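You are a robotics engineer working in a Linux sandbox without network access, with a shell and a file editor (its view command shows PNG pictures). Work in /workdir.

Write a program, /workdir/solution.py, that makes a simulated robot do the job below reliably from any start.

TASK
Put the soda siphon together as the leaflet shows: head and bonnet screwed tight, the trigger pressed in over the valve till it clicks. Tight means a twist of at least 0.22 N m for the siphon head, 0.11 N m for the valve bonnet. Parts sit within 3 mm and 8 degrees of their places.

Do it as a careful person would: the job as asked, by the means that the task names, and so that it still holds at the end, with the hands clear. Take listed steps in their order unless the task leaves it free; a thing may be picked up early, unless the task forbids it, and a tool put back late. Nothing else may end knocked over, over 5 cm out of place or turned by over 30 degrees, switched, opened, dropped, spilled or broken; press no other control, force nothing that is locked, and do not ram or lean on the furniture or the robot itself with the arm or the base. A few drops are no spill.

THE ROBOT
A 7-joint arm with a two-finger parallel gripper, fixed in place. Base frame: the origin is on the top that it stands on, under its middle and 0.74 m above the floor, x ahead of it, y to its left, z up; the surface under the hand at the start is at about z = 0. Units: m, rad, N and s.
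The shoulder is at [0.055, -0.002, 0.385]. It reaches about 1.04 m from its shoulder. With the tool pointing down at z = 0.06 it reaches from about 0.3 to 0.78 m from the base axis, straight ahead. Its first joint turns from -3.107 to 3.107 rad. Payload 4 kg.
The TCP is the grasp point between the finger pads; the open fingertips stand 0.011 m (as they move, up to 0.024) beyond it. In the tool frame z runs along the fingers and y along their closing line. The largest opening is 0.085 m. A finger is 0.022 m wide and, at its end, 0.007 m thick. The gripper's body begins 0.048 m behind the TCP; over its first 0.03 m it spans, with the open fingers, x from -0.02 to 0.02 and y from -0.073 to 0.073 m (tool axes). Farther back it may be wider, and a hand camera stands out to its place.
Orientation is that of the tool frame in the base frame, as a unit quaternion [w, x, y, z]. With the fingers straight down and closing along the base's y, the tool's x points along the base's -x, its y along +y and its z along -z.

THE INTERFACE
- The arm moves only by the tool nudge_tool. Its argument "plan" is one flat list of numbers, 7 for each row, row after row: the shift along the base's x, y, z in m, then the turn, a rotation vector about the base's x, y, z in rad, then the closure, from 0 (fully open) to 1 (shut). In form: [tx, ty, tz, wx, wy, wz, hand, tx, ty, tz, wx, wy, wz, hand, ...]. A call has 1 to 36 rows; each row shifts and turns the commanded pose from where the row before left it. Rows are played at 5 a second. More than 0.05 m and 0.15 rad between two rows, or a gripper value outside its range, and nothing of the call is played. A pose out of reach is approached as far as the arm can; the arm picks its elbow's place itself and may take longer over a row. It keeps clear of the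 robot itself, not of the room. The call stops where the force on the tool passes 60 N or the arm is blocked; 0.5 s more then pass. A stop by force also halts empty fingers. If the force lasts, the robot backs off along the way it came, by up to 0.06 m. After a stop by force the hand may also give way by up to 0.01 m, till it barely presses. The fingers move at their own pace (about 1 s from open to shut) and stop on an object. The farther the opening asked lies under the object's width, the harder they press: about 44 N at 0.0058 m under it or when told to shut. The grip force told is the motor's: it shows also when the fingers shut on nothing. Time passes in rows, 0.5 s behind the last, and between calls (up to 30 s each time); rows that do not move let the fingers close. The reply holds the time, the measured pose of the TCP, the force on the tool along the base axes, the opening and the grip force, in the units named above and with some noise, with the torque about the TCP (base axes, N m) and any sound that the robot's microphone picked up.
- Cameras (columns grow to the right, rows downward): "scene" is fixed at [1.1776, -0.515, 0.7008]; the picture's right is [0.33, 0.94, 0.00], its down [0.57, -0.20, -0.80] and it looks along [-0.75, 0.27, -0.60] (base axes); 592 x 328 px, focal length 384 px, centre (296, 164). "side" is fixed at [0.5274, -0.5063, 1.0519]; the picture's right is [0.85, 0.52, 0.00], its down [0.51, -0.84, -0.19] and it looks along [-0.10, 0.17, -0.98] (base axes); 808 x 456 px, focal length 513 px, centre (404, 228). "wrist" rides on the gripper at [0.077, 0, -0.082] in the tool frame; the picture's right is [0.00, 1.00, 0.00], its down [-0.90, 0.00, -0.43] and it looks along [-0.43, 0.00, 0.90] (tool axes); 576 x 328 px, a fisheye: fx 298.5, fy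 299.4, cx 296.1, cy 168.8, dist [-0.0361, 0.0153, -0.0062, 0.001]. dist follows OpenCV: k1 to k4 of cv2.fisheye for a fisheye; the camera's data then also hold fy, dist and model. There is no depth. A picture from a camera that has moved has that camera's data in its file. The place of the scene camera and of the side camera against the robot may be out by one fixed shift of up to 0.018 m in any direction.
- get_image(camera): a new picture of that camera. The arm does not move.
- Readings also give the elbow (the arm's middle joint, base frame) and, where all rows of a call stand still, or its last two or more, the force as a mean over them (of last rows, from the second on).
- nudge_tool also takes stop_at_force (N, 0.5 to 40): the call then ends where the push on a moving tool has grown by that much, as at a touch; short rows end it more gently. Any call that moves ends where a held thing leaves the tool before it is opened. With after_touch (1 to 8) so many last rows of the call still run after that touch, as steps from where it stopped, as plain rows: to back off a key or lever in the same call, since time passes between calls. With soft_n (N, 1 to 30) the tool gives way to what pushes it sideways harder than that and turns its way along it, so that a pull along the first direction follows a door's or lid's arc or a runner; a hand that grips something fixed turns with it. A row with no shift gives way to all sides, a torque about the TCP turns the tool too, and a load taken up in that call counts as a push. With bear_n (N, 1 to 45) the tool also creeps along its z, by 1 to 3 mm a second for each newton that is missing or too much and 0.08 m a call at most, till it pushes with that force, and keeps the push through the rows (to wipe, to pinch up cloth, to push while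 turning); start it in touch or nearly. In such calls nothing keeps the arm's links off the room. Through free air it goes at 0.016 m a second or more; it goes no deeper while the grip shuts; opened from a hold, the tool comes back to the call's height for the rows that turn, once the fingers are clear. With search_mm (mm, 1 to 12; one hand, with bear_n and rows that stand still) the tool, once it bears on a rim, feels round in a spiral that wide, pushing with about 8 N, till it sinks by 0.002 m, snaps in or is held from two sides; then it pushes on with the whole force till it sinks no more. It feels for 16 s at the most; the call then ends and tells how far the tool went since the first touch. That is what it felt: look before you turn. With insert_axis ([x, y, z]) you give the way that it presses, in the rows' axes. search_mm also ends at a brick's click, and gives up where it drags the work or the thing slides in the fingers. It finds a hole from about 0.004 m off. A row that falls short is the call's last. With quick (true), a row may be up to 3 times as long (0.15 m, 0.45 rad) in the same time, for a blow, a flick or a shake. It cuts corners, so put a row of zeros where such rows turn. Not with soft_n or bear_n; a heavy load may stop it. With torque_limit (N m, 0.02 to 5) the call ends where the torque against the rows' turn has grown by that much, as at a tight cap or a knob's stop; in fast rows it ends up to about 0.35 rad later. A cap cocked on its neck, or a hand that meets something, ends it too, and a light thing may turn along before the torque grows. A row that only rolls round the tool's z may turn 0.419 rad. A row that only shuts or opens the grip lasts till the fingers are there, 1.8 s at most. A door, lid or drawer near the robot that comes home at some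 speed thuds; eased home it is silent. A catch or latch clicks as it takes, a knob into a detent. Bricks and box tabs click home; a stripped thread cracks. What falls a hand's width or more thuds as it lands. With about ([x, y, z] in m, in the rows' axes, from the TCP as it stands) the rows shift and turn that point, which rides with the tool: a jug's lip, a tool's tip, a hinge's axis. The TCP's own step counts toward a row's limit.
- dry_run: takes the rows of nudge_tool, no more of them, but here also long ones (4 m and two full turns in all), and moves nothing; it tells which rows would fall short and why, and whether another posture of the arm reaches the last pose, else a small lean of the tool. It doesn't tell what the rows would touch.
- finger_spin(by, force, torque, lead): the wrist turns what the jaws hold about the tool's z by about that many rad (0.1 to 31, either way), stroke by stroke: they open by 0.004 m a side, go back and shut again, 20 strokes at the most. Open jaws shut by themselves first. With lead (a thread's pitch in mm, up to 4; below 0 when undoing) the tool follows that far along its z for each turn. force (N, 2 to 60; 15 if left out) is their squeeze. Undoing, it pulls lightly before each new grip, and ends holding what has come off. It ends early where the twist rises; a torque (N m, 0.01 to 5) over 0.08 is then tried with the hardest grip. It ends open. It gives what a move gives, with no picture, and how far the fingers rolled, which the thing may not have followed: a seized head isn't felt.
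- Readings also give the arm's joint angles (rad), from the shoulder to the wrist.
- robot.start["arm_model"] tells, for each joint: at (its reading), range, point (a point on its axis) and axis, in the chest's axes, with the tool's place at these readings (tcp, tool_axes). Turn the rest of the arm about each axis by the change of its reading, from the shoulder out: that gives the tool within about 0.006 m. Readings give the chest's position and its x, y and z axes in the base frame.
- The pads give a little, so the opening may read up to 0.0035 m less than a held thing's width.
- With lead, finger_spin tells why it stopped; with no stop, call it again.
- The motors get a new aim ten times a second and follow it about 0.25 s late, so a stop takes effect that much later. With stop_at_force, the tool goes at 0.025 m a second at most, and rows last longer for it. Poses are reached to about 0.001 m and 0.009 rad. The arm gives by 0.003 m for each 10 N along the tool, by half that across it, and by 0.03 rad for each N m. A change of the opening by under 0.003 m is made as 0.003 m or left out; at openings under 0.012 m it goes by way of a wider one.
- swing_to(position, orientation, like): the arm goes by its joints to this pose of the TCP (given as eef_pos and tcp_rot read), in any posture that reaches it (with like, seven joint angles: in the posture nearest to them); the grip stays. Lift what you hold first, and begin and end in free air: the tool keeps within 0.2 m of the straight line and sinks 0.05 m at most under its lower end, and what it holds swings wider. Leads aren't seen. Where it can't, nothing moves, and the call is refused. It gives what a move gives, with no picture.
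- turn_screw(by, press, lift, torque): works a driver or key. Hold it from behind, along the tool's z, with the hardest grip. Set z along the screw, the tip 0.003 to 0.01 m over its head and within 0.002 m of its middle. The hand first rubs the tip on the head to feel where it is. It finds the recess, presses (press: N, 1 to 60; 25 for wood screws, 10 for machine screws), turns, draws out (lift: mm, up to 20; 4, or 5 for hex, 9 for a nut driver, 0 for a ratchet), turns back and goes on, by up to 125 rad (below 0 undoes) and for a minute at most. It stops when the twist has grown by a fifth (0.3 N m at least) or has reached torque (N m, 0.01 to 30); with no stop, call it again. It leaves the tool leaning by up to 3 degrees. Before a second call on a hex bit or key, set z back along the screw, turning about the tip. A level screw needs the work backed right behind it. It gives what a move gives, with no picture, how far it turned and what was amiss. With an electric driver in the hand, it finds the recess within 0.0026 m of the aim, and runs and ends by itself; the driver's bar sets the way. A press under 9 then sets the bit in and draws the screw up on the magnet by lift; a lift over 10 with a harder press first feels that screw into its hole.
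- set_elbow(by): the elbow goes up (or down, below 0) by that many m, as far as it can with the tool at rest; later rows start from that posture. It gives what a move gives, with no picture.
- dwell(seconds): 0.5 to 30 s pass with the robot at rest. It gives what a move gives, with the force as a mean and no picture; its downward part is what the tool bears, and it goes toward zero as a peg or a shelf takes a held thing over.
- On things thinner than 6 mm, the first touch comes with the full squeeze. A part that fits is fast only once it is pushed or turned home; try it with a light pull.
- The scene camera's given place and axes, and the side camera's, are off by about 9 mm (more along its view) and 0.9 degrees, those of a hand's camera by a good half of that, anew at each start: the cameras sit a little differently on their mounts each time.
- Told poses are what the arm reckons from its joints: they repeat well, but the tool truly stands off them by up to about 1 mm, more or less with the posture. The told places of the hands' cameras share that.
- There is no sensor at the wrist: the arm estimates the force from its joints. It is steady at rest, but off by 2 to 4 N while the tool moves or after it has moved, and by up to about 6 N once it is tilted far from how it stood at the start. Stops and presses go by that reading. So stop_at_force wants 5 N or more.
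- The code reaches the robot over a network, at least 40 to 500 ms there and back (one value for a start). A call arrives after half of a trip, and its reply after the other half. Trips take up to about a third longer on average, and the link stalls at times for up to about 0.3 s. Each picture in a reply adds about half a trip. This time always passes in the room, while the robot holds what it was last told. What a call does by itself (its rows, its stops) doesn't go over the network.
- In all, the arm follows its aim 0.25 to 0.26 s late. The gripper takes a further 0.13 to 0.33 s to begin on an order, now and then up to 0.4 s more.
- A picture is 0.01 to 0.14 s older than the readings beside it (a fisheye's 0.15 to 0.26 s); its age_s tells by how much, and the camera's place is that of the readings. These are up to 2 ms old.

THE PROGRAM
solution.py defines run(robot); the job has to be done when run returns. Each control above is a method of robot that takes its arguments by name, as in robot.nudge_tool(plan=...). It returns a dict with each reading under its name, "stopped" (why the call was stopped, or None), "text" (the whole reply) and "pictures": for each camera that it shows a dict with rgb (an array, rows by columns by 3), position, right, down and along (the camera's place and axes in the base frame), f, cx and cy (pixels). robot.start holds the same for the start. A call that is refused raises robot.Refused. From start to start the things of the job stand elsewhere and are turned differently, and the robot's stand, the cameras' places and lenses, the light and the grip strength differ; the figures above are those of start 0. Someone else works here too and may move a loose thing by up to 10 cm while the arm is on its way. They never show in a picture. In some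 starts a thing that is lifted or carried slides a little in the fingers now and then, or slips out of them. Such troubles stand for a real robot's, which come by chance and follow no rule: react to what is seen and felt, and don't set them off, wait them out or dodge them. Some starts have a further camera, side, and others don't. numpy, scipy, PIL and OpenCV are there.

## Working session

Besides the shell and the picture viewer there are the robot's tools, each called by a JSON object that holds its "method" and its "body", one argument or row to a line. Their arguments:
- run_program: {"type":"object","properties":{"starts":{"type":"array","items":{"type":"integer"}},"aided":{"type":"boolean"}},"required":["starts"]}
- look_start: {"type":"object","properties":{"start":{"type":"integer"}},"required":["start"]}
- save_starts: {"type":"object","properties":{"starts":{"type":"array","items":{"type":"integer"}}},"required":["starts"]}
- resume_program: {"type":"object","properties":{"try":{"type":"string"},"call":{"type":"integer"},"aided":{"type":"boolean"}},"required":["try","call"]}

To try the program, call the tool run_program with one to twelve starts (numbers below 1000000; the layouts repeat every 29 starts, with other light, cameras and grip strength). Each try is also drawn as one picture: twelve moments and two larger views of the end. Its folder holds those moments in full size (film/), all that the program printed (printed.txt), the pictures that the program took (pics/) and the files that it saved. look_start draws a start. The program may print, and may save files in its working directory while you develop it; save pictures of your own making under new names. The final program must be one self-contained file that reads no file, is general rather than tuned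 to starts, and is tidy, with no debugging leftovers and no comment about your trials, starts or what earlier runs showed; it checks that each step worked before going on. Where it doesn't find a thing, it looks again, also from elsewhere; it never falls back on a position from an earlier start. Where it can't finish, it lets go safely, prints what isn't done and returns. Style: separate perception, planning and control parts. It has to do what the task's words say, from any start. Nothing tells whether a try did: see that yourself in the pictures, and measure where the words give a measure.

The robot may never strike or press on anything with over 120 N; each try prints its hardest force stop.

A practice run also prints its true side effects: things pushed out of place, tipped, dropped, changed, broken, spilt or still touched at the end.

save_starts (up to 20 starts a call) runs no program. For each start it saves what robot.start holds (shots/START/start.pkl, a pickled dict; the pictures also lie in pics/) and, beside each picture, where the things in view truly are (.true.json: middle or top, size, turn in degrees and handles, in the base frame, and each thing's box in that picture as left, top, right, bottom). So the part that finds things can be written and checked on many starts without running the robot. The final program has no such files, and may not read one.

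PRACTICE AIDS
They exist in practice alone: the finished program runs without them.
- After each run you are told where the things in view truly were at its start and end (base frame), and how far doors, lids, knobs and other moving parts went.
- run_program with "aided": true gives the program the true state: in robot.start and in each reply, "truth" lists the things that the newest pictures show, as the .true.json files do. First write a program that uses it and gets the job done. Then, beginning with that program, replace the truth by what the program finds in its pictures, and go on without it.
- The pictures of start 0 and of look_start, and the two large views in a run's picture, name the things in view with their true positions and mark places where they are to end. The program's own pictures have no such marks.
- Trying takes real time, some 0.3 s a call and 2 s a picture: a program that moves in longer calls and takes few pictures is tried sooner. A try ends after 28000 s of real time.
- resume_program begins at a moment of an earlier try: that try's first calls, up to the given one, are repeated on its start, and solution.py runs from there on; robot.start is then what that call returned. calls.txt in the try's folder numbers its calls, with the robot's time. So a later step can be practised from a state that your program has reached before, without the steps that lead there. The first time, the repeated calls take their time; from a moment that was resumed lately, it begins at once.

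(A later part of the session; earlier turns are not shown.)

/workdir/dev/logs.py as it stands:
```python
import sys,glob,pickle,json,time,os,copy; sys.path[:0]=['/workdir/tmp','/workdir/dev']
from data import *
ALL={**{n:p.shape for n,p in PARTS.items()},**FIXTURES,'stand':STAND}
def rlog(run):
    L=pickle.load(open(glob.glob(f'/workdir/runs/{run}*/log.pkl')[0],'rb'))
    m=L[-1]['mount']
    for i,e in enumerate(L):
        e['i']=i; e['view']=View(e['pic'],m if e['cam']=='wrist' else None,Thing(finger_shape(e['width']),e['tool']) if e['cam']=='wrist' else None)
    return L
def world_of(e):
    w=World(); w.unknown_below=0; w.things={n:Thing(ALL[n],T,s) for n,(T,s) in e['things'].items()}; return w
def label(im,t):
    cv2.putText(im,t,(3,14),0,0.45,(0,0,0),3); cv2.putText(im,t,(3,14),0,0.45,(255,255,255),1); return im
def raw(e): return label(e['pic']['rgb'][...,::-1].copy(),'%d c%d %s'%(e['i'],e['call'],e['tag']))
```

{"method": "run_program", "body": {
  "starts": [46,49,54,57,59,60,61,62,63,64,65,66],
  "aided": true
}}

```text
start 46: the program ran to its end; ended at 1203 s after 486 calls; force stops 0; side effects: none; picture: runs/039_start46/film.png
truly, at the start (base frame, m): dip tube middle [0.231, -0.158, 0.078], turned -25.0 degrees; neck seal middle [0.286, -0.183, 0.027], turned -25.0 degrees; valve stem middle [0.432, -0.353, 0.023], turned -25.0 degrees; valve spring middle [0.821, -0.326, 0.012], turned -179.0 degrees; siphon head middle [0.725, -0.249, 0.016], turned -14.0 degrees; valve bonnet middle [0.765, -0.322, 0.011], turned -136.0 degrees; siphon trigger middle [0.631, -0.118, 0.007], turned -34.0 degrees; leaflet middle [0.517, 0.085, 0.133], turned 1.0 degrees; siphon bottle middle [0.5, -0.19, 0.078], turned 0.0 degrees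; parts board middle [0.763, -0.114, 0.017], turned 14.0 degrees; parts board middle [0.286, -0.183, 0.036], turned -25.0 degrees
truly, at the end (base frame, m): dip tube middle [0.5, -0.19, 0.106], turned -8.0 degrees; neck seal middle [0.5, -0.19, 0.16], turned 37.0 degrees; valve stem middle [0.5, -0.191, 0.2], turned 108.0 degrees; valve spring middle [0.5, -0.19, 0.196], turned 160.0 degrees; siphon head middle [0.49, -0.185, 0.172], turned 151.0 degrees; valve bonnet middle [0.5, -0.19, 0.203], turned 78.0 degrees; siphon trigger middle [0.531, -0.207, 0.206], turned 151.0 degrees; siphon bottle middle [0.5, -0.19, 0.078], turned -1.0 degrees; leaflet middle [0.517, 0.085, 0.133], turned 1.0 degrees; parts board middle [0.286, -0.183, 0.036], turned -25.0 degrees
The head: it slipped out of the fingers.
The spring: it slipped out of the fingers.
The bonnet: it slipped out of the fingers.
The siphon is put together.

start 49: the program ran to its end; ended at 1110 s after 463 calls; force stops 0; side effects: none; picture: runs/039_start49/film.png
truly, at the start (base frame, m): dip tube middle [0.222, -0.263, 0.078], turned -3.0 degrees; neck seal middle [0.282, -0.266, 0.027], turned -3.0 degrees; valve stem middle [0.182, -0.362, 0.023], turned -88.0 degrees; valve spring middle [0.633, -0.234, 0.012], turned -71.0 degrees; siphon head middle [0.527, -0.403, 0.016], turned -86.0 degrees; valve bonnet middle [0.73, -0.331, 0.011], turned 88.0 degrees; siphon trigger middle [0.377, -0.141, 0.007], turned 124.0 degrees; parts board middle [0.282, -0.266, 0.036], turned -3.0 degrees
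truly, at the end (base frame, m): dip tube middle [0.451, -0.24, 0.106], turned 34.0 degrees; neck seal middle [0.451, -0.24, 0.16], turned 14.0 degrees; valve stem middle [0.45, -0.24, 0.2], turned -112.0 degrees; valve spring middle [0.45, -0.24, 0.196], turned 31.0 degrees; siphon head middle [0.44, -0.235, 0.172], turned 156.0 degrees; valve bonnet middle [0.45, -0.24, 0.203], turned 88.0 degrees; siphon trigger middle [0.482, -0.254, 0.206], turned 153.0 degrees; siphon bottle middle [0.45, -0.24, 0.078], turned 0.0 degrees; parts board middle [0.282, -0.266, 0.036], turned -3.0 degrees
The tube: it slipped out of the fingers.
The seal: it slipped out of the fingers.
The stem: it slipped out of the fingers.
The spring: it slipped out of the fingers.
The bonnet: it slipped out of the fingers.
The trigger: it slipped out of the fingers.
The siphon is put together.

start 54: the program ran to its end; ended at 1289 s after 494 calls; force stops 0; side effects: none; picture: runs/039_start54/film.png
truly, at the start (base frame, m): dip tube middle [0.789, 0.156, 0.078], turned 164.0 degrees; neck seal middle [0.732, 0.173, 0.027], turned 164.0 degrees; valve stem middle [0.722, 0.256, 0.005], turned 165.0 degrees; valve spring middle [0.232, 0.375, 0.012], turned 36.0 degrees; siphon head middle [0.301, 0.254, 0.016], turned 19.0 degrees; valve bonnet middle [0.444, 0.165, 0.011], turned -41.0 degrees; siphon trigger middle [0.579, 0.335, 0.007], turned -151.0 degrees; parts board middle [0.31, 0.15, 0.017], turned 180.0 degrees; siphon bottle middle [0.55, 0.19, 0.078], turned 180.0 degrees
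truly, at the end (base frame, m): dip tube middle [0.55, 0.191, 0.106], turned -139.0 degrees; neck seal middle [0.55, 0.191, 0.16], turned 48.0 degrees; valve stem middle [0.549, 0.19, 0.2], turned -160.0 degrees; valve spring middle [0.549, 0.191, 0.196], turned 77.0 degrees; siphon head middle [0.559, 0.197, 0.172], turned 35.0 degrees; valve bonnet middle [0.55, 0.19, 0.203], turned -38.0 degrees; siphon trigger middle [0.574, 0.109, 0.007], turned 129.0 degrees; leaflet middle [0.668, -0.056, 0.133], turned 170.0 degrees; siphon bottle middle [0.55, 0.19, 0.078], turned -180.0 degrees; parts board middle [0.732, 0.173, 0.036], turned 164.0 degrees
The tube: it slipped out of the fingers.
The seal: it slipped out of the fingers.
The stem: it slipped out of the fingers.
The bonnet: it slipped out of the fingers.
The trigger: it slipped out of the fingers.
The trigger: no way was found to take it.
The trigger: no way was found to take it.
The trigger: no way was found to take it.
The trigger: no way was found to take it.
The trigger: no way was found to take it.
The trigger: no way was found to take it.
The trigger: no way was found to take it.
The trigger: no way was found to take it.
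The trigger: no way was found to take it.
The trigger: no way was found to take it.
The trigger: no way was found to take it.
GAVE UP trigger
The siphon is put together.

start 57: the program ran to its end; ended at 1074 s after 394 calls; force stops 0; side effects: none; picture: runs/039_start57/film.png
truly, at the start (base frame, m): dip tube middle [0.067, -0.275, 0.078], turned -74.0 degrees; neck seal middle [0.083, -0.333, 0.027], turned -74.0 degrees; valve stem middle [0.186, -0.528, 0.023], turned 121.0 degrees; valve spring middle [0.292, -0.639, 0.012], turned 176.0 degrees; siphon head middle [0.367, -0.718, 0.016], turned -63.0 degrees; valve bonnet middle [0.233, -0.611, 0.011], turned -160.0 degrees; siphon trigger middle [0.482, -0.548, 0.019], turned 64.0 degrees; siphon bottle middle [0.325, -0.453, 0.078], turned -45.0 degrees; leaflet middle [0.552, -0.266, 0.133], turned -57.0 degrees; parts board middle [0.083, -0.333, 0.036], turned -74.0 degrees
truly, at the end (base frame, m): dip tube middle [0.325, -0.453, 0.106], turned 1.0 degrees; neck seal middle [0.325, -0.453, 0.16], turned 4.0 degrees; valve stem middle [0.325, -0.453, 0.2], turned -113.0 degrees; valve spring middle [0.325, -0.453, 0.196], turned -83.0 degrees; siphon head middle [0.322, -0.442, 0.172], turned 108.0 degrees; valve bonnet middle [0.326, -0.453, 0.203], turned -14.0 degrees; siphon trigger middle [0.336, -0.486, 0.206], turned 106.0 degrees; siphon bottle middle [0.326, -0.453, 0.078], turned -45.0 degrees; leaflet middle [0.552, -0.266, 0.133], turned -57.0 degrees; parts board middle [0.506, -0.613, 0.017], turned -54.0 degrees
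The head: it slipped out of the fingers.
The spring: it slipped out of the fingers.
The bonnet: it slipped out of the fingers.
The trigger: it slipped out of the fingers.
The siphon is put together.

start 59: the program ran to its end; ended at 3739 s after 1729 calls; force stops 0; side effects: sif bonnet was dropped, not set down; sif head was dropped, not set down; picture: runs/039_start59/film.png
truly, at the start (base frame, m): dip tube middle [0.258, -0.238, 0.078], turned 16.0 degrees; neck seal middle [0.316, -0.221, 0.027], turned 16.0 degrees; valve stem middle [0.27, -0.153, 0.005], turned -164.0 degrees; valve spring middle [0.375, -0.075, 0.012], turned 98.0 degrees; siphon head middle [0.601, -0.043, 0.016], turned 71.0 degrees; valve bonnet middle [0.737, -0.267, 0.011], turned 24.0 degrees; siphon trigger middle [0.792, -0.132, 0.013], turned 151.0 degrees; leaflet middle [0.602, 0.144, 0.133], turned 3.0 degrees; siphon bottle middle [0.5, -0.14, 0.078], turned 0.0 degrees; parts board middle [0.316, -0.221, 0.036], turned 16.0 degrees
truly, at the end (base frame, m): dip tube middle [0.5, -0.14, 0.106], turned 41.0 degrees; neck seal middle [0.5, -0.141, 0.16], turned 38.0 degrees; valve stem middle [0.294, 0.028, 0.005], turned -158.0 degrees; valve spring middle [0.5, -0.14, 0.189], turned -146.0 degrees; siphon head middle [0.489, -0.138, 0.172], turned 169.0 degrees; valve bonnet middle [0.5, -0.14, 0.203], turned 115.0 degrees; siphon trigger middle [0.534, -0.147, 0.206], turned 168.0 degrees; siphon bottle middle [0.5, -0.14, 0.078], turned 0.0 degrees; leaflet middle [0.603, 0.15, 0.133], turned 1.0 degrees; parts board middle [0.777, -0.073, 0.017], turned -10.0 degrees
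The seal: it slipped out of the fingers.
The head: it slipped out of the fingers.
The head: it slipped out of the fingers.
The stem: it slipped out of the fingers.
The stem: it doesn't come to lie so that it can be fitted.
The stem: it doesn't come to lie so that it can be fitted.
The stem: the fingers closed to 39.9 mm on it.
The stem: it doesn't come to lie so that it can be fitted.
The stem: it doesn't come to lie so that it can be fitted.
The stem: it doesn't come to lie so that it can be fitted.
The stem: it doesn't come to lie so that it can be fitted.
The stem: it slipped out of the fingers.
The stem: it doesn't come to lie so that it can be fitted.
The stem: it doesn't come to lie so that it can be fitted.
The stem: it slipped out of the fingers.
GAVE UP stem
The spring: it slipped out of the fingers.
The spring: no way was found to take it.
The spring: it no longer lies where it was seen.
The spring: it no longer lies where it was seen.
The spring: it no longer lies where it was seen.
The spring: it no longer lies where it was seen.
The spring: it no longer lies where it was seen.
The spring: it no longer lies where it was seen.
The spring: the fingers closed to 10.0 mm on it.
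The spring: the fingers closed to 10.0 mm on it.
The spring: the fingers closed to 9.5 mm on it.
GAVE UP spring
The bonnet: it slipped out of the fingers.
The bonnet: it slipped out of the fingers.
The trigger: it slipped out of the fingers.
The siphon is put together.

start 60: the program ran to its end; ended at 1364 s after 541 calls; force stops 0; side effects: sif lever on the floor; picture: runs/039_start60/film.png
truly, at the start (base frame, m): dip tube middle [0.151, -0.211, 0.078], turned -68.0 degrees; neck seal middle [0.173, -0.267, 0.027], turned -68.0 degrees; valve stem middle [0.015, -0.388, 0.023], turned 2.0 degrees; valve spring middle [0.196, -0.646, 0.012], turned 109.0 degrees; siphon head middle [0.117, -0.51, 0.016], turned -132.0 degrees; valve bonnet middle [0.417, -0.77, 0.011], turned 99.0 degrees; siphon trigger middle [0.261, -0.611, 0.007], turned 79.0 degrees
truly, at the end (base frame, m): dip tube middle [0.29, -0.487, 0.106], turned 40.0 degrees; neck seal middle [0.29, -0.488, 0.16], turned 0.0 degrees; valve stem middle [0.29, -0.487, 0.2], turned 103.0 degrees; valve spring middle [0.29, -0.488, 0.196], turned 102.0 degrees; siphon head middle [0.289, -0.477, 0.172], turned 92.0 degrees; valve bonnet middle [0.29, -0.488, 0.203], turned 20.0 degrees; siphon trigger middle [-0.449, -1.139, -0.733], turned 34.0 degrees; leaflet middle [0.527, -0.341, 0.133], turned -45.0 degrees; parts board middle [0.488, -0.629, 0.017], turned -45.0 degrees; siphon bottle middle [0.29, -0.488, 0.078], turned -46.0 degrees
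The head: it slipped out of the fingers.
The spring: it slipped out of the fingers.
The trigger: it slipped out of the fingers.
The trigger: it wasn't found.
The trigger: it wasn't found.
GAVE UP trigger
The siphon is put together.

start 61: the program ran to its end; ended at 1039 s after 389 calls; force stops 0; side effects: none; picture: runs/039_start61/film.png
truly, at the start (base frame, m): dip tube middle [0.83, -0.09, 0.078], turned 153.0 degrees; neck seal middle [0.776, -0.063, 0.027], turned 153.0 degrees; valve stem middle [0.527, -0.097, 0.023], turned -138.0 degrees; valve spring middle [0.386, -0.14, 0.012], turned 20.0 degrees; siphon head middle [0.515, 0.093, 0.016], turned -48.0 degrees; valve bonnet middle [0.373, 0.145, 0.011], turned 173.0 degrees; siphon trigger middle [0.287, -0.142, 0.007], turned -1.0 degrees; siphon bottle middle [0.55, -0.01, 0.078], turned 180.0 degrees
truly, at the end (base frame, m): dip tube middle [0.55, -0.011, 0.106], turned 17.0 degrees; neck seal middle [0.551, -0.011, 0.16], turned 45.0 degrees; valve stem middle [0.55, -0.01, 0.2], turned -106.0 degrees; valve spring middle [0.55, -0.01, 0.196], turned 128.0 degrees; siphon head middle [0.561, -0.009, 0.172], turned 4.0 degrees; valve bonnet middle [0.55, -0.01, 0.203], turned -157.0 degrees; siphon trigger middle [0.515, -0.013, 0.206], turned 5.0 degrees; siphon bottle middle [0.55, -0.01, 0.078], turned -180.0 degrees; leaflet middle [0.668, -0.295, 0.133], turned 177.0 degrees; parts board middle [0.776, -0.063, 0.036], turned 153.0 degrees; parts board middle [0.31, -0.05, 0.017], turned 180.0 degrees
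The bonnet: it slipped out of the fingers.
The trigger: it slipped out of the fingers.
The siphon is put together.

start 62: the program ran to its end; ended at 2156 s after 803 calls; force stops 0; side effects: none; picture: runs/039_start62/film.png
truly, at the start (base frame, m): dip tube middle [0.174, -0.206, 0.078], turned 1.0 degrees; neck seal middle [0.234, -0.205, 0.027], turned 1.0 degrees; valve stem middle [0.543, -0.422, 0.023], turned 0.0 degrees; valve spring middle [0.463, -0.319, 0.012], turned -139.0 degrees; siphon head middle [0.626, -0.348, 0.016], turned 65.0 degrees; valve bonnet middle [0.379, -0.308, 0.011], turned -153.0 degrees; siphon trigger middle [0.769, -0.432, 0.007], turned 140.0 degrees; leaflet middle [0.557, 0.043, 0.133], turned 7.0 degrees; siphon bottle middle [0.5, -0.24, 0.078], turned 0.0 degrees; parts board middle [0.74, -0.2, 0.017], turned 0.0 degrees
truly, at the end (base frame, m): dip tube middle [0.5, -0.24, 0.106], turned 105.0 degrees; neck seal middle [0.499, -0.24, 0.16], turned 31.0 degrees; valve stem middle [0.499, -0.24, 0.2], turned 39.0 degrees; valve spring middle [0.5, -0.241, 0.196], turned -29.0 degrees; siphon head middle [0.492, -0.233, 0.172], turned 137.0 degrees; valve bonnet middle [0.5, -0.24, 0.203], turned -23.0 degrees; siphon trigger middle [0.526, -0.264, 0.206], turned 138.0 degrees; siphon bottle middle [0.5, -0.24, 0.078], turned 0.0 degrees; leaflet middle [0.557, 0.043, 0.133], turned 7.0 degrees; parts board middle [0.74, -0.2, 0.017], turned 0.0 degrees
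The tube: it slipped out of the fingers.
The tube: it doesn't go in.
The seal: it slipped out of the fingers.
The seal: the fingers closed to 23.0 mm on it.
The seal: the fingers closed to 31.4 mm on it.
The seal: the fingers closed to 19.5 mm on it.
The seal: the fingers closed to 23.0 mm on it.
The seal: the fingers closed to 23.0 mm on it.
The seal: the fingers closed to 25.3 mm on it.
The stem: it slipped out of the fingers.
The trigger: it slipped out of the fingers.
The siphon is put together.

start 63: the program ran to its end; ended at 989 s after 423 calls; force stops 0; side effects: sif bonnet on the floor; sif lever is still touched; picture: runs/039_start63/film.png
truly, at the start (base frame, m): dip tube middle [0.209, -0.197, 0.078], turned 31.0 degrees; neck seal middle [0.261, -0.166, 0.027], turned 31.0 degrees; valve stem middle [0.517, -0.026, 0.023], turned 111.0 degrees; valve spring middle [0.751, -0.194, 0.012], turned 136.0 degrees; siphon head middle [0.845, -0.174, 0.016], turned -84.0 degrees; valve bonnet middle [0.44, -0.346, 0.011], turned -55.0 degrees; siphon trigger middle [0.682, -0.278, 0.019], turned -140.0 degrees; parts board middle [0.261, -0.166, 0.036], turned 31.0 degrees; siphon bottle middle [0.45, -0.14, 0.078], turned 0.0 degrees
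truly, at the end (base frame, m): dip tube middle [0.45, -0.14, 0.106], turned 38.0 degrees; neck seal middle [0.449, -0.14, 0.16], turned 32.0 degrees; valve stem middle [0.45, -0.141, 0.2], turned -77.0 degrees; valve spring middle [0.45, -0.141, 0.196], turned 2.0 degrees; siphon head middle [0.44, -0.136, 0.172], turned 159.0 degrees; valve bonnet middle [0.838, 0.321, -0.724], turned 24.0 degrees; siphon trigger middle [0.484, -0.153, 0.228], turned 158.0 degrees; siphon bottle middle [0.45, -0.14, 0.078], turned 0.0 degrees; parts board middle [0.626, -0.229, 0.017], turned -19.0 degrees; leaflet middle [0.389, 0.131, 0.133], turned 1.0 degrees; parts board middle [0.261, -0.166, 0.036], turned 31.0 degrees
The bonnet: it slipped out of the fingers.
The bonnet: it wasn't found.
The bonnet: it wasn't found.
GAVE UP bonnet
The trigger: it slipped out of the fingers.
ing_on
    try: _mount(self,part)
         ~~~~~~^^^^^^^^^^^
  File "solution.py", line 2489, in mount
    self.bring(part, seen=state != "loose")
    ~~~~~~~~~~^^^^^^^^^^^^^^^^^^^^^^^^^^^^^
  File "solution.py", line 2636, in g
    try: r=f(self,*a,**k)
           ~^^^^^^^^^^^^^
  File "solution.py", line 2532, in bring
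    return self.fitter.insert(transfer, "bonnet" if part.name == "trigger" else self.base)
           ~~~~~~~~~~~~~~~~~~^^^^^^^^^^^^^^^^^^^^^^^^^^^^^^^^^^^^^^^^^^^^^^^^^^^^^^^^^^^^^
  File "solution.py", line 2636, in g
    try: r=f(self,*a,**k)
           ~^^^^^^^^^^^^^
  File "solution.py", line 2287, in insert
    tool = self.carry(transfer, part.rise, base)
  File "solution.py", line 2255, in carry
    tool = self.align(transfer.target, base)
  File "solution.py", line 2248, in align
    return shift(self.lookout.drift(base, [view], [held]) if base else 0 * Z) @ target @ arm.grip.tool
                 ~~~~~~~~~~~~~~~~~~^^^^^^^^^^^^^^^^^^^^^^
  File "solution.py", line 2636, in g
    try: r=f(self,*a,**k)
           ~^^^^^^^^^^^^^
  File "solution.py", line 2185, in drift
    thing = self.world.things[name]
            ~~~~~~~~~~~~~~~~~^^^^^^
KeyError: 'bonnet'

start 64: the program ran to its end; ended at 710 s after 245 calls; force stops 0; side effects: none; picture: runs/039_start64/film.png
truly, at the start (base frame, m): dip tube middle [0.831, 0.051, 0.078], turned -179.0 degrees; neck seal middle [0.771, 0.05, 0.027], turned -179.0 degrees; valve stem middle [0.732, -0.039, 0.023], turned 76.0 degrees; valve spring middle [0.609, 0.021, 0.012], turned 81.0 degrees; siphon head middle [0.319, 0.188, 0.016], turned 157.0 degrees; valve bonnet middle [0.444, -0.094, 0.011], turned -138.0 degrees; siphon trigger middle [0.46, 0.131, 0.007], turned -165.0 degrees; siphon bottle middle [0.5, 0.04, 0.078], turned 180.0 degrees; parts board middle [0.26, 0.0, 0.017], turned 180.0 degrees; parts board middle [0.771, 0.05, 0.036], turned -179.0 degrees
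truly, at the end (base frame, m): dip tube middle [0.5, 0.04, 0.106], turned 29.0 degrees; neck seal middle [0.5, 0.041, 0.161], turned 51.0 degrees; valve stem middle [0.732, -0.039, 0.023], turned 76.0 degrees; valve spring middle [0.609, 0.021, 0.012], turned 81.0 degrees; siphon head middle [0.096, -0.115, 0.016], turned -82.0 degrees; valve bonnet middle [0.451, -0.107, 0.011], turned -123.0 degrees; siphon trigger middle [0.46, 0.131, 0.007], turned -165.0 degrees; parts board middle [0.771, 0.05, 0.036], turned -179.0 degrees
The seal: it slipped out of the fingers.
The head: it slipped out of the fingers.
The head: it wasn't found.
The head: it wasn't found.
GAVE UP head
Not finished: the head couldn't be fitted. Still to be fitted: head, stem, spring, bonnet, trigger.

start 65: the program ran to its end; ended at 1139 s after 459 calls; force stops 0; side effects: none; picture: runs/039_start65/film.png
truly, at the start (base frame, m): dip tube middle [0.021, -0.238, 0.078], turned -32.0 degrees; neck seal middle [0.072, -0.27, 0.027], turned -32.0 degrees; valve stem middle [0.133, -0.262, 0.035], turned -113.0 degrees; valve spring middle [0.264, -0.597, 0.012], turned -109.0 degrees; siphon head middle [0.431, -0.73, 0.016], turned 114.0 degrees; valve bonnet middle [0.155, -0.555, 0.011], turned -83.0 degrees; siphon trigger middle [0.376, -0.47, 0.007], turned 26.0 degrees; parts board middle [0.072, -0.27, 0.036], turned -32.0 degrees
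truly, at the end (base frame, m): dip tube middle [0.254, -0.454, 0.106], turned 0.0 degrees; neck seal middle [0.254, -0.454, 0.16], turned 47.0 degrees; valve stem middle [0.254, -0.453, 0.2], turned 135.0 degrees; valve spring middle [0.255, -0.453, 0.196], turned -17.0 degrees; siphon head middle [0.251, -0.443, 0.172], turned 109.0 degrees; valve bonnet middle [0.255, -0.453, 0.203], turned 43.0 degrees; siphon trigger middle [0.266, -0.486, 0.206], turned 108.0 degrees; siphon bottle middle [0.255, -0.453, 0.078], turned -45.0 degrees; parts board middle [0.453, -0.594, 0.017], turned -45.0 degrees
The seal: it slipped out of the fingers.
The stem: it slipped out of the fingers.
The bonnet: the fingers met something on their way to it.
The bonnet: it slipped out of the fingers.
The trigger: it slipped out of the fingers.
The siphon is put together.

start 66: the program ran to its end; ended at 1052 s after 411 calls; force stops 0; side effects: none; picture: runs/039_start66/film.png
truly, at the start (base frame, m): dip tube middle [0.208, -0.304, 0.078], turned -18.0 degrees; neck seal middle [0.265, -0.323, 0.027], turned -18.0 degrees; valve stem middle [0.351, -0.321, 0.035], turned 16.0 degrees; valve spring middle [0.676, -0.377, 0.012], turned 101.0 degrees; siphon head middle [0.453, -0.408, 0.016], turned -25.0 degrees; valve bonnet middle [0.608, -0.193, 0.011], turned -32.0 degrees; siphon trigger middle [0.607, -0.341, 0.007], turned 50.0 degrees; parts board middle [0.265, -0.323, 0.036], turned -18.0 degrees
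truly, at the end (base frame, m): dip tube middle [0.5, -0.24, 0.106], turned 7.0 degrees; neck seal middle [0.499, -0.24, 0.16], turned 8.0 degrees; valve stem middle [0.5, -0.24, 0.2], turned -162.0 degrees; valve spring middle [0.5, -0.24, 0.196], turned 7.0 degrees; siphon head middle [0.491, -0.233, 0.172], turned 138.0 degrees; valve bonnet middle [0.5, -0.24, 0.203], turned 77.0 degrees; siphon trigger middle [0.526, -0.264, 0.206], turned 139.0 degrees; siphon bottle middle [0.5, -0.24, 0.078], turned 0.0 degrees; parts board middle [0.74, -0.2, 0.017], turned 0.0 degrees; leaflet middle [0.4, 0.05, 0.133], turned -1.0 degrees
The head: it slipped out of the fingers.
The stem: it slipped out of the fingers.
The spring: it slipped out of the fingers.
The spring: no way was found to take it.
The bonnet: it slipped out of the fingers.
The siphon is put together.
```

```bash
cd /workdir && grep -n "stem" runs/039_start59/trace.txt | cut -c1-200 | head -90
```

```text
64:[234 532s] note stem q1.29 n2 err[ 0.5 -0.5 -0. ] tilt 94/95
65:[234 532s] locate stem at [ 270.5 -153.5    5. ]
66:[234 532s] transfer stem a100 back4 up0 tilt6 g0.5 c4.9
73:[253 574s] note stem q1.42 n2 err[ 0.3 -0.6 -0. ] tilt 94/95
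74:[261 591s] note stem q1.48 n2 err[ 0.  -0.1 -0. ] tilt 94/95
75:[261 591s] locate stem at [245.  -43.1   5. ]
76:[261 591s] transfer stem NONE
83:[285 640s] note stem q1.46 n2 err[-0.1 -0.3 -0. ] tilt 94/94
84:[285 640s] locate stem at [282.9 -28.3   5. ]
85:[285 640s] transfer stem NONE
91:[308 685s] note stem q1.45 n2 err[ 0.1 -0.1 -0. ] tilt 94/94
92:[308 685s] locate stem at [298.1   7.9   5. ]
93:[308 685s] transfer stem NONE
100:[331 731s] note stem q1.49 n2 err[ 0.2 -0.4 -0. ] tilt 94/94
101:[331 731s] locate stem at [298.2  48.6   5. ]
102:[331 731s] transfer stem NONE
108:[354 777s] note stem q1.43 n2 err[-0.1  0.3 -0. ] tilt 94/94
109:[354 777s] locate stem at [297.9   8.3   5. ]
110:[354 777s] transfer stem NONE
118:[377 822s] note stem q1.45 n2 err[-0.3 -0.1 -0. ] tilt 94/94
119:[377 822s] locate stem at [297.7  48.9   5. ]
120:[377 822s] transfer stem NONE
126:[400 868s] note stem q1.44 n2 err[-0.6  0.2 -0. ] tilt 94/94
127:[400 868s] locate stem at [297.4   8.2   5. ]
128:[400 868s] transfer stem NONE
135:[423 913s] note stem q1.48 n2 err[-0.3  0.4 -0. ] tilt 94/94
136:[423 913s] locate stem at [297.7  48.4   5. ]
137:[423 913s] transfer stem NONE
143:[447 959s] note stem q1.45 n2 err[ 0.2 -0.4 -0. ] tilt 94/94
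144:[447 959s] locate stem at [298.2   8.6   5. ]
145:[447 959s] transfer stem NONE
152:[470 1004s] note stem q1.47 n2 err[-0.3 -0.2 -0. ] tilt 94/94
153:[470 1004s] locate stem at [297.7  48.8   5. ]
154:[470 1004s] transfer stem NONE
161:[493 1050s] note stem q1.43 n2 err[-0.4  0.3 -0. ] tilt 94/94
162:[493 1050s] locate stem at [297.6   9.3   5. ]
163:[493 1050s] transfer stem NONE
169:[513 1086s] note stem q1.54 n2 err[-0.6  0.5 -0. ] tilt 94/95
170:[513 1086s] locate stem at [298.4  12.5   5. ]
171:[513 1086s] transfer stem NONE
177:[537 1136s] note stem q1.37 n2 err[-0.5 -0.2 -0. ] tilt 94/95
178:[537 1136s] locate stem at [297.5  51.8   5. ]
179:[537 1136s] transfer stem NONE
185:[562 1187s] note stem q1.29 n2 err[-0.5  0.5 -0. ] tilt 94/95
186:[562 1187s] locate stem at [281.5  89.5   5. ]
187:[562 1187s] transfer stem NONE
193:[587 1236s] note stem q1.50 n2 err[-0.2  0.4 -0. ] tilt 94/94
194:[587 1236s] locate stem at [294.8  52.4   5. ]
195:[587 1236s] transfer stem NONE
201:[612 1294s] note stem q1.39 n2 err[ 0.7 -0.2 -0. ] tilt 94/94
202:[612 1294s] locate stem at [294.7  91.8   5. ]
203:[612 1294s] transfer stem NONE
210:[635 1341s] note stem q1.48 n2 err[-0.6 -0.4 -0. ] tilt 94/94
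211:[635 1341s] locate stem at [294.4  51.6   5. ]
212:[635 1341s] transfer stem NONE
219:[660 1398s] note stem q1.43 n2 err[ 0.   0.6 -0. ] tilt 94/94
220:[660 1398s] locate stem at [295.   91.6   5. ]
221:[660 1398s] transfer stem NONE
227:[683 1445s] note stem q1.44 n2 err[-0.2 -0.1 -0. ] tilt 94/94
228:[683 1445s] locate stem at [294.8  50.9   5. ]
229:[683 1445s] transfer stem NONE
235:[708 1502s] note stem q1.46 n2 err[-0.1  0.1 -0. ] tilt 94/94
236:[708 1502s] locate stem at [294.9  91.1   5. ]
237:[708 1502s] transfer stem NONE
243:[731 1549s] note stem q1.50 n2 err[ 0.7 -0.3 -0. ] tilt 94/94
244:[731 1549s] locate stem at [294.7  50.7   5. ]
245:[731 1549s] transfer stem NONE
252:[756 1607s] note stem q1.37 n2 err[ 0.7  0.3 -0. ] tilt 94/95
253:[756 1607s] locate stem at [288.7  89.3   5. ]
254:[756 1607s] transfer stem NONE
260:[779 1653s] note stem q1.45 n2 err[ 0.2  0.5 -0. ] tilt 94/95
261:[779 1653s] locate stem at [288.2  49.5   5. ]
262:[779 1653s] transfer stem NONE
268:[803 1702s] note stem q1.41 n2 err[-0. -0. -0.] tilt 94/95
269:[803 1702s] locate stem at [288.  89.   5.]
270:[803 1702s] transfer stem NONE
276:[826 1750s] note stem q1.44 n2 err[-0.1  0.8 -0. ] tilt 94/95
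277:[826 1750s] locate stem at [287.9  48.8   5. ]
278:[826 1750s] transfer stem NONE
284:[850 1799s] note stem q1.52 n2 err[-0.5  0.  -0. ] tilt 94/95
285:[850 1799s] locate stem at [288.5  88.    5. ]
286:[850 1799s] transfer stem NONE
293:[873 1847s] note stem q1.45 n2 err[-0. -0. -0.] tilt 94/95
294:[873 1847s] locate stem at [289.  48.   5.]
295:[873 1847s] transfer stem NONE
301:[897 1897s] note stem q1.45 n2 err[ 0.  0. -0.] tilt 94/95
302:[897 1897s] locate stem at [290.  88.   5.]
303:[897 1897s] transfer stem NONE
309:[921 1946s] note stem q1.48 n2 err[-0.   0.1 -0. ] tilt 94/95
310:[921 1946s] locate stem at [289.   48.1   5. ]
```

```bash
cd /workdir && cat src/d2_handling.py
```

```text
BACK_OFF, LAY_RISE, DRAG_LIFT = 50 * MM, 30 * MM, 4 * MM
PICKING_GAP, PLACING_GAP = 0.2 * MM, -2 * MM    # as they let go, the fingers may brush what stands beside the part


@dataclass(eq=False)
class Grip:
    """A way to hold a part: the tool's pose in the part's frame."""
    part: Part
    hold: Hold
    tool: np.ndarray
    cost: float = 0
    style: tuple = ()       # the same for grips that differ only by a turn of a round hold about its axis

    @property
    def kind(self):
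        return self.style if self.part.is_round else self

    @cached_property
    def is_free(self):
        """Whether the hand can come and close without touching the rest of the part."""
        points = apply(inverse(self.tool), self.part.shape.points)
        boxes = hand_boxes(self.hold.width + 2 * MM, self.hold.opening)
        return box_gap(np.vstack([points, points + 10 * MM * Z]), *boxes, 1 * MM) > 0.3 * MM

    @cached_property
    def risk(self):
        """A cost for fingers that come close under an overhang."""
        if not self.hold.overhung:
            return 0
        points = apply(inverse(self.tool), self.part.shape.points)
        return 200 * (4 * MM - box_gap(points, *hand_boxes(self.hold.width + 10 * MM, self.hold.opening), 4 * MM))

    @property
    def way_out(self):
        """The shift, in the tool's frame, by which the hand leaves: back, but not up against an overhang."""
        axis = (inverse(self.tool) @ self.hold.frame)[:3, 2]
        return -BACK_OFF * unit(Z - axis[2] * axis * (self.hold.overhung and abs(axis[2]) < 0.6))


def pinch(hold, lean, back, up):
    """The tool's pose in a hold's frame, and how long a stretch lies well between the pads.

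    The hand leans from the hold's axis toward its x axis. A corner of the pads lies at the
    hold's low end; back and up draw the hand away from there, across and along the axis.
    """
    acute = min(lean, pi - lean)
    forward, across = np.array([-sin(acute), -cos(acute)]), np.array([cos(acute), -sin(acute)])
    corner = np.array([back - np.interp(acute, np.radians([0, 20, 45, 70, 90]), mm(-11, -7, 0, 3, 6)), hold.low + up])
    tip = corner - PAD_WIDTH / 2 * across
    line = np.c_[np.zeros(50), np.linspace(hold.low, hold.high, 50)] - tip
    bite = np.clip(-(line @ forward) / (2 * MM * sin(acute) ** 2 + 1e-9), 0, 1)
    between = bite * (np.abs(line @ across) < PAD_WIDTH / 2) * (line @ forward > -PAD_LENGTH)
    u, v = tip - fingertip(hold.width) * forward
    if lean > pi / 2:
        v = hold.low + hold.high - v
    return shift(u, 0, v) @ turn(Y, pi + lean), between.mean() * (hold.high - hold.low)


def centred(tool, hold):
    """A tool pose in a part's frame, once the closing fingers have drawn the hold's axis between them."""
    local = inverse(tool) @ hold.frame @ shift(0, 0, (hold.low + hold.high) / 2)
    squared = turned(local, rotvec_onto(local[:3, 2], local[:3, 2] * [1, 0, 1]))
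    squared[1, 3] = 0
    return tool @ local @ inverse(squared)


@cache
def grips_of(part):
    """A part's grips, their tool poses and their costs, which grow as the pads hold less of it."""
    grips, leans = [], np.radians([0, 15, 30, 45, 60, 66, 72, 80, 90, 100, 108, 120, 135, 150, 165, 180])
    for hold, lean, back, up in itertools.product(part.holds, leans, mm(-8, -4, 0, 2, 4, 6, 8), mm(0, 2, 5, 11)):
        tool, stretch = pinch(hold, lean, back, up)
        share = stretch / min(hold.high - hold.low, 18 * MM)
        least_back, most_back = -hold.width / 3 * (abs(cos(lean)) < 0.8), 8 * MM * (abs(cos(lean)) < 0.9)
        if share > 0.35 and least_back <= back <= most_back:
            cost = hold.cost + 2 * max(0, 1 - share) + 40 * back + 20 * up
            grips += [Grip(part, hold, hold.frame @ turn(Z, side) @ tool @ turn(Z, flip), cost,
                           (lean, back, up, flip, hold, side if hold.sides == 2 else 0))
                      for flip in (0, pi) for side in circle(hold.sides)]
    return grips, np.array([grip.tool for grip in grips]), np.array([grip.cost for grip in grips])


@cache
def kinds_of_grips(part):
    """The fairly good grips, in lists of those that are the same but for a turn of a round part about its axis."""
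    kinds = {}
    for grip in grips_of(part)[0]:
        kinds.setdefault(grip.kind, []).append(grip)
    return [kind for kind in kinds.values() if kind[0].cost < 1.5 and kind[0].is_free and kind[0].risk < 0.5]


@cache
def sideways_grips(part):
    """For each lean of the hand, the best grip on a part that lies with its y axis up."""
    grips = {}
    for grip in sorted(grips_of(part)[0], key=lambda grip: grip.cost):
        pick, key = part.shape.resting(Y) @ grip.tool, (grip.style[0], grip.style[3])
        if key not in grips and pick[2, 2] < -0.9 and lowest_point(pick, grip.hold.width) > 0.5 * MM and grip.is_free:
            grips[key] = grip
    return list(grips.values())


def pinch_cost(points):
    """Cost, middle and width of what the pads would close on. The points are in the frame of the fingertips."""
    beyond = np.maximum(np.abs(points[:, 0]) - PAD_WIDTH / 2, points[:, 2])
    maybe, (x, y, z) = points[beyond < 1 * MM, 1], points[beyond < -1 * MM].T
    if len(y) < 6 or not 3 * MM < np.ptp(maybe) < 60 * MM:
        return np.inf, 0, 0
    one, other = x[y > y.max() - 0.7 * MM], x[y < y.min() + 0.7 * MM]
    skew = max(0, one.min() - other.max(), other.min() - one.max()) / np.ptp(maybe)
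    taper = np.ptp(maybe) - np.ptp(y)
    bite = min(np.ptp(x), 12 * MM) + 2 * min(np.ptp(z), 5 * MM)
    cost = 4 * skew + 500 * taper + 150 * (22 * MM - bite) if skew < 0.4 and taper < 1.2 * MM else np.inf
    return cost, (maybe.min() + maybe.max()) / 2, round(np.ptp(maybe), 3)


def makeshift_grips(part, source, yaws):
    """Grips on any two opposite sides of a lying part, with the fingertips down on its top. They do for dragging."""
    points = apply(source, part.shape.points)
    for yaw, lean in itertools.product(yaws, np.radians([0, 10, -10, 20, -20, 32, -32, 45, -45, 60, -60])):
        height = points[:, 2].min() + 1 * MM + PAD_WIDTH / 2 * abs(sin(lean))
        tips, along = shift(0, 0, height) @ pointing_down(yaw) @ turn(Y, lean), points @ heading(yaw)
        for offset in np.arange(along.min() - 8 * MM, along.max() + 8 * MM, max(1.5 * MM, part.shape.radius / 15)):
            pads = shift(offset * heading(yaw)) @ tips
            cost, middle, width = pinch_cost(apply(inverse(pads), points))
            if cost < np.inf:
                tool = inverse(source) @ pads @ shift(0, middle, -fingertip(width))
                hold = Hold(width, 0, 0, max(width - 4.5 * MM, 0), width + 9 * MM, frame=tool)
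                yield Grip(part, hold, tool, cost, (lean, round(yaw, 1)))


def like_poses(part, T):
    """A part's pose and, if the part is alike at both ends, that pose reversed."""
    return np.array([T] + [part.shape.reversed(T)] * part.reversible)


def cheapest_chain(handling, placing, starts):
    """The steps of the cheapest chain of picks and lays, with one to three lays; none if there is no chain.

    A step is a station, a kind of grip and a grip of that kind, and handling holds each step's cost. The chain
    begins at one of the first few stations. Placing holds what each kind of grip costs at the goal.
    """
    costs, picks, lays = handling.min(axis=2), [], []
    for _ in range(4):
        picks.append(costs + placing)
        lays.append(costs[starts:] + picks[-1][starts:].min(axis=1, keepdims=True))
        placing = lays[-1].min(axis=0)
    least, count, station = min((picks[n][start].min(), n, start) for n in (1, 2, 3) for start in range(starts))
    steps = [(station, picks[count][station].argmin())]
    for n in reversed(range(count)):
        station = starts + lays[n][:, steps[-1][1]].argmin()
        steps += [(station, steps[-1][1]), (station, picks[n][station].argmin())]
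    return [(*step, handling[step].argmin()) for step in steps if least < np.inf]


@dataclass
class Transfer:
    """A planned pick and place: the part's poses, and the arm's postures on the way to each."""
    grip: Grip
    source: np.ndarray
    target: np.ndarray
    lift: float
    pick_posture: np.ndarray
    place_posture: np.ndarray
    cost: float


class Handler:
    """Plans how a part gets from where it lies to where it is wanted."""

    def __init__(self, planner):
        self.planner, self.world, self.kinematics = planner, planner.world, planner.kinematics
        self.misses = Counter()     # how often each style of grip has failed

    def rough_costs(self, tools, rise, width, least):
        """What it costs at least to have the hand at each of these poses; infinite where it can't be."""
        possible = lowest_point(tools, width) > least
        for way in (tools, tools @ shift(0, 0, -BACK_OFF), shift(0, 0, rise) @ tools):
            possible &= self.kinematics.in_reach(way)
        stretch = np.abs(np.linalg.norm(self.kinematics.wrist(tools), axis=-1) - 0.52)
        return np.where(possible, 0.9 * (1 + tools[..., 2, 2]) + 2 * np.maximum(stretch - 0.12, 0), np.inf)

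    def dock(self, grip, T, ways, near, placing):
        """Further cost and posture for the hand at a pose that it comes to from one way and leaves by another."""
        hold, skip = grip.hold, (grip.part.name,)
        opening, least = (hold.loose, PLACING_GAP) if placing else (hold.opening, PICKING_GAP)
        gap = self.world.hand_clearance(T, hold.width, opening, skip)
        if gap < least:
            return None
        middles, halves = (boxes[-len(HAND_BODY):] for boxes in hand_boxes(hold.width, opening))
        room = self.world.box_clearance(T, middles, halves, skip)
        if room < 5 * MM:
            return None
        for way, share in itertools.product(ways, (0.4, 1)):
            between = pose(T[:3, :3], T[:3, 3] + share * (way - T)[:3, 3])
            if self.world.hand_clearance(between, hold.width, opening, skip) < least + (share - 0.4) * 2 * MM:
                return None
        found = self.planner.posture([*ways, T], near)
        return found and (found[0] + 60 * max(0, 20 * MM - room) + 180 * max(0, 1.5 * MM - gap), found[1])

    def lift_for(self, part, source):
        """How far a part goes straight up: out of any socket, and clear of its neighbours."""
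        return next((lift for lift in mm(30, 50, 80, 110, 140)
                     if self.world.part_clearance(part, shift(0, 0, lift) @ source) > 12 * MM), 50 * MM)

    def pick(self, grip, source, lift, near):
        """Further cost and posture for taking a part with a grip, or None."""
        tool = source @ grip.tool
        return self.dock(grip, tool, [tool @ shift(0, 0, -BACK_OFF), shift(0, 0, lift) @ tool], near, placing=False)

    def place(self, grip, targets, costs, rise, near, among=4):
        """Cost, target and posture for about the best of some targets that a grip can put its part at."""
        tools, found = targets @ grip.tool, []
        costs = costs + self.rough_costs(tools, rise, grip.hold.width, PLACING_GAP) + 0.3 * (-tools[:, 2, 0]).clip(0)
        for i in np.argsort(costs)[:np.isfinite(costs).sum()]:
            ways = [shift(0, 0, rise) @ tools[i], tools[i] @ shift(grip.way_out)]
            docked = self.dock(grip, tools[i], ways, near, placing=True)
            found += [(costs[i] + docked[0], targets[i], docked[1])] if docked else []
            if len(found) == among:
                break
        return min(found, key=lambda choice: choice[0], default=None)

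    def sideways_cost(self, part, target, near):
        """What it costs to bring a part to a target, if it is picked up lying with its y axis up."""
        placings = (self.place(grip, target[None], grip.cost, 20 * MM, near) for grip in sideways_grips(part))
        return min(placed[0] if placed else 8 for placed in placings)

    def transfer(self, part, source, targets, costs, rise, near, tries=12):
        """About the cheapest way from a pose to one of some targets, or None. It comes down by the rise."""
        grips, tools, grip_costs = grips_of(part)
        targets, lift, width = np.array(targets), self.lift_for(part, source), part.holds[0].width
        sources = like_poses(part, source)
        picking = grip_costs + self.rough_costs(sources[:, None] @ tools, lift, width, PICKING_GAP)
        picking += [0.4 * self.misses[grip.style] for grip in grips]
        rough = np.full(picking.shape, np.inf)
        for i in np.flatnonzero(np.isfinite(picking).any(axis=0)):
            if i == 0 or not part.is_round or np.isinf(rough[:, i - 1]).all() or grips[i - 1].style != grips[i].style:
                placing = (costs + self.rough_costs(targets @ tools[i], rise, width, PLACING_GAP)).min()
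            rough[:, i] = picking[:, i] + placing
        rough += self.planner.random.uniform(0, 0.02, rough.shape)
        best, awkward = None, set()
        for k, i in zip(*np.unravel_index(np.argsort(rough, axis=None)[:np.isfinite(rough).sum()], rough.shape)):
            grip = grips[i]
            if best and (tries <= 0 or rough[k, i] > best.cost):
                break
            if grip.kind in awkward or not grip.is_free:
                continue
            picked = self.pick(grip, sources[k], lift, near)
            if not picked or (best and rough[k, i] + picked[0] > best.cost):
                tries -= 0.1 * bool(best)
                continue
            placed = self.place(grip, targets, costs, rise, picked[1])
            if not placed or picking[k, i] + placed[0] > rough[k, i] + 2.5:
                awkward.add(grip.kind)
            if not placed:
                continue
            tries -= 1
            cost = picking[k, i] + picked[0] + placed[0] + grip.risk
            if best is None or cost < best.cost:
                best = Transfer(grip, sources[k], placed[1], lift, picked[1], placed[2], cost)
        return best

    def ways_out(self, part, source):
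        """Level shifts that take a lying part, past everything else, into the open and well within reach."""
        world, middle, ranked = self.world, apply(source, part.shape.middle), []

        def gap(way):
            box = shift(way + DRAG_LIFT * Z) @ source
            return world.box_clearance(box, part.shape.middle[None], part.shape.half[None], (part.name,))

        for azimuth, length in itertools.product(circle(16), mm(40, 80, 130)):
            way = length * heading(azimuth)
            if min(gap(share * way) for share in np.linspace(0.1, 1, 10)) > min(gap(0 * way), 2 * MM) - 0.5 * MM:
                ranked.append((world.openness(middle + way, part) - 0.2 * length, way))
        ranked.sort(key=lambda pair: -pair[0])
        return spaced([way for _, way in ranked if world.table.depth(middle + way) > 0.04], 0.06)[:3]

    def dragging(self, part, source, near):
        """A way to draw a part into the open, if it lies hemmed in or nearly out of reach; or None."""
        middle = apply(source, part.shape.middle)
        neighbour = min((thing for name, thing in self.world.things.items() if name != part.name),
                        key=lambda thing: np.linalg.norm(apply(thing.pose, thing.shape.points) - middle, axis=1).min())
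        yaws = np.r_[yaw_of(neighbour.pose) + circle(24), atan2(source[1, 2], source[0, 2]) + circle(4)]
        grips = list(makeshift_grips(part, source, yaws))
        tools = np.reshape([source @ grip.tool for grip in grips], (-1, 4, 4))
        costs = self.rough_costs(tools, DRAG_LIFT, 0, -3 * MM)
        costs += [grip.cost + 0.4 * self.misses[grip.style] for grip in grips]
        best, ways = None, self.ways_out(part, source)
        for i in np.argsort(costs)[:np.isfinite(costs).sum()]:
            grip, tool = grips[i], tools[i]
            if best and costs[i] > best.cost - 0.5:
                break
            if self.world.hand_clearance(tool, grip.hold.width, grip.hold.opening, (part.name,)) < 0:
                continue
            for way in ways:
                ends = [tool @ shift(0, 0, -BACK_OFF), shift(way + DRAG_LIFT * Z) @ tool]
                docked = grip.is_free and self.dock(grip, tool, ends, near, placing=False)
                if docked:
                    if best is None or costs[i] + docked[0] < best.cost:
                        best = Transfer(grip, source, shift(way) @ source, DRAG_LIFT, docked[1], None,
                                        costs[i] + docked[0])
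                    break
        return best

    @staticmethod
    def lays(part, spots):
        """The poses in which a part may rest on some spots; a row for each, with its turns if the part is round."""
        rolls = np.array([turn(Z, angle) for angle in circle(24 if part.is_round else 1)])
        return np.array([shift(spot) @ turn(Z, yaw) @ part.shape.resting(up) @ rolls for spot in spots
                         for up in part.rests for yaw in circle(1 if part.is_round and abs(up[2]) == 1 else 8)])

    def laying(self, grip, spots, near):
        """A way to lay down a part that is already held, or None."""
        placed = self.place(grip, self.lays(grip.part, spots).reshape(-1, 4, 4), 0, LAY_RISE, near)
        return placed and Transfer(grip, None, placed[1], 0, None, placed[2], placed[0])

    def stopover(self, part, source, spots, targets, rise, near):
        """A way to lay a part down on a free spot: the first step of the cheapest chain to one of the targets.

        The chains are ranked by rough costs. The steps of the best one are checked in full, until one holds.
        """
        kinds, sources = kinds_of_grips(part), like_poses(part, source)
        stations = [*sources, *self.lays(part, spots)[:, 0]]
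        lifts = [self.lift_for(part, T) for T in sources] + [LAY_RISE] * (len(stations) - len(sources))
        tools = np.array([[grip.tool for grip in kind] for kind in kinds])
        handling = np.array([self.rough_costs(T @ tools, lift, part.holds[0].width, PICKING_GAP)
                             for T, lift in zip(stations, lifts)]) + [[kind[0].cost + 1.5] for kind in kinds]
        handling += np.linspace(0, 0.5, len(stations))[:, None, None]
        placings = {style: self.place(grip, targets, 0, rise, near, 1) or [np.inf]
                    for style, grip in {kind[0].style: kind[0] for kind in kinds}.items()}
        placing, postures = np.array([placings[kind[0].style][0] for kind in kinds]), {}
        while chain := cheapest_chain(handling, placing, len(sources)):
            unchecked = [step for step in chain if step not in postures]
            if not unchecked:
                (start, kind, one), (lay, _, other) = chain[:2]
                cost = sum(handling[step] - 0.5 for step in chain) + placing[chain[-1][1]]
                return Transfer(kinds[kind][one], stations[start], stations[lay] @ tools[kind, other]
                                @ inverse(tools[kind, one]), lifts[start], postures[chain[0]], postures[chain[1]], cost)
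            for step in unchecked:
                picked = self.pick(kinds[step[1]][step[2]], stations[step[0]], lifts[step[0]], near)
                further, postures[step] = picked or (np.inf, None)
                handling[step] += further - 1
                if not picked:
                    break
        return None
```

```bash
cd /workdir && sed -n 60,112p runs/039_start59/trace.txt | cut -c1-220; cat tmp/jobof.py
```

```text
[219 504s]     screw_head nudge torque=0.6 [ 499.2 -140.3  198.9] F [0.7, -0.9, -0.2] tz -0.07 w31.3 ['stopped in row 4: torque']
[221 507s] screw_head wanted 165
[227 517s] on_siphon head q1.31 off [ 0.2  0.1 -0.2] err[-0.  -0.4 -0.1] tilt 1/0 yaw 173/172
[227 517s] state_of head home
[234 532s] note stem q1.29 n2 err[ 0.5 -0.5 -0. ] tilt 94/95
[234 532s] locate stem at [ 270.5 -153.5    5. ]
[234 532s] transfer stem a100 back4 up0 tilt6 g0.5 c4.9
[234 532s] stopover up [-0.   1.  -0.1]
[240 545s] confirm q1.18 err[ 0.5 -0.  -0. ] tilt 94/95
[243 550s]     pick nudge stop_a=6 [ 268.  -144.1   25. ] F [0.2, -1.3, 0.2] tz -0.05 w24.5 ['stopped in row 5: force']
[246 554s] pick w6.8 f38
[247 557s]     insert swing  [ 267.9 -143.1  119.9] F [0.0, -0.8, -1.2] tz -0.09 w0.0 ['heard: thud', 'stopped: the held thing left the tool']
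[247 557s] SETBACK in insert it slipped out of the fingers
[253 574s] note stem q1.42 n2 err[ 0.3 -0.6 -0. ] tilt 94/95
[261 591s] note stem q1.48 n2 err[ 0.  -0.1 -0. ] tilt 94/95
[261 591s] locate stem at [245.  -43.1   5. ]
[261 591s] transfer stem NONE
[261 591s] stopover NONE
[261 591s] dragging lean-32 w14 g0.0 c0.6 by [37.  15.3]
[266 603s] confirm q1.31 err[-0.4  1.1 -0. ] tilt 94/95
[269 609s]     pick nudge stop_a=6 [255.9 -67.6  26.1] F [0.9, -1.5, 1.2] tz 0.01 w22.8 ['stopped in row 6: force']
[272 612s] pick w13.3 f20
[277 621s] go_straight REFUSED -> True
[285 640s] note stem q1.46 n2 err[-0.1 -0.3 -0. ] tilt 94/94
[285 640s] locate stem at [282.9 -28.3   5. ]
[285 640s] transfer stem NONE
[285 640s] stopover NONE
[285 640s] dragging lean-32 w14 g0.0 c0.6 by [15.3 37. ]
[290 652s] confirm q1.30 err[-0.9  0.7 -0. ] tilt 94/94
[293 657s]     pick nudge stop_a=6 [291.2 -53.   26.3] F [0.2, -2.0, -0.1] tz 0.04 w23.6 ['stopped in row 7: force']
[296 661s] pick w13.6 f20
[308 685s] note stem q1.45 n2 err[ 0.1 -0.1 -0. ] tilt 94/94
[308 685s] locate stem at [298.1   7.9   5. ]
[308 685s] transfer stem NONE
[308 685s] stopover NONE
[308 685s] dragging lean-32 w14 g0.0 c0.6 by [ 0. 40.]
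[312 697s] go_straight REFUSED -> True
[313 697s] confirm q1.25 err[-0.2  1.3 -0. ] tilt 94/94
[316 703s]     pick nudge stop_a=6 [306.7 -16.8  26. ] F [0.7, -2.1, 0.4] tz -0.05 w23.6 ['stopped in row 7: force']
[319 707s] pick w13.6 f20
[331 731s] note stem q1.49 n2 err[ 0.2 -0.4 -0. ] tilt 94/94
[331 731s] locate stem at [298.2  48.6   5. ]
[331 731s] transfer stem NONE
[331 731s] stopover NONE
[331 731s] dragging lean-20 w14 g0.0 c0.9 by [  0. -40.]
[336 744s] confirm q1.27 err[-0.6  0.3 -0. ] tilt 94/94
[339 750s]     pick nudge stop_a=6 [306.4  23.6  26.4] F [-0.1, -2.0, 0.4] tz -0.01 w23.6 ['stopped in row 6: force']
[342 753s] pick w13.6 f20
[354 777s] note stem q1.43 n2 err[-0.1  0.3 -0. ] tilt 94/94
[354 777s] locate stem at [297.9   8.3   5. ]
[354 777s] transfer stem NONE
[354 777s] stopover NONE
[354 777s] dragging lean-32 w14 g0.0 c0.6 by [ 0. 40.]
import sys; sys.path[:0]=['dev','tmp']
from logs import *
class Fake:
    class Refused(Exception): pass
def job_of(run,call,name,L=None):
    L=L or rlog(run); C,S=pickle.load(open(f'/workdir/runs/{run}/calls.pkl','rb')); e=[e for e in L if e['call']>call][0]
    r=Fake(); r.start=dict(S,pictures={}); j=Job(r); w=j.world; w.things=world_of(e).things; w.unknown_below=0; w.wall=e['wall']
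    w.table.update([x['view'] for x in L[:14]],[w.things['leaflet']]); w.table.outline=e['outline']; j.lookout.bench=e['bench']
    j.arm.reading=[c for c in C if c['call']<=call][-1]['r']; names=list(PARTS); j.loose=[PARTS[n] for n in names[names.index(name):]]
    return j
def show(tr): return 'h%d a%.0f b%.0f u%.0f t%.0f/%.0f g%.1f c%.1f -> %s up %s yaw %.0f'%(tr.grip.part.holds.index(tr.grip.hold) if tr.grip.hold in tr.grip.part.holds else 9,np.degrees(tr.grip.style[0]),tr.grip.style[1]*1e3,tr.grip.style[2]*1e3 if len(tr.grip.style)>2 else 0,np.degrees(pi-tilt_of(tr.source@tr.grip.tool)),np.degrees(pi-tilt_of(tr.target@tr.grip.tool)),tr.grip.cost,tr.cost,(tr.target[:2,3]*1e3).round(),tr.target[2,:3].round(1),np.degrees(yaw_of(tr.target)))
def chain(j,name,most=5,verbose=True):
    p=PARTS[name]; out=[]
    for k in range(most):
        t0=time.process_time()
        try: tr,put=j.next_move(p,j.world.things[name].pose)
        except Setback as s: out.append('NONE'); break
        out.append(('' if put is None else put.__name__+' ')+show(tr)+' %.0fs'%(time.process_time()-t0))
        if put is None: break
        j.world.things[name]=Thing(p.shape,tr.target,3*MM)
    if verbose: print('\n'.join(out))
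    return out
if __name__=='__main__':
    chain(job_of(sys.argv[1],int(sys.argv[2]),sys.argv[3]),sys.argv[3],6)
```

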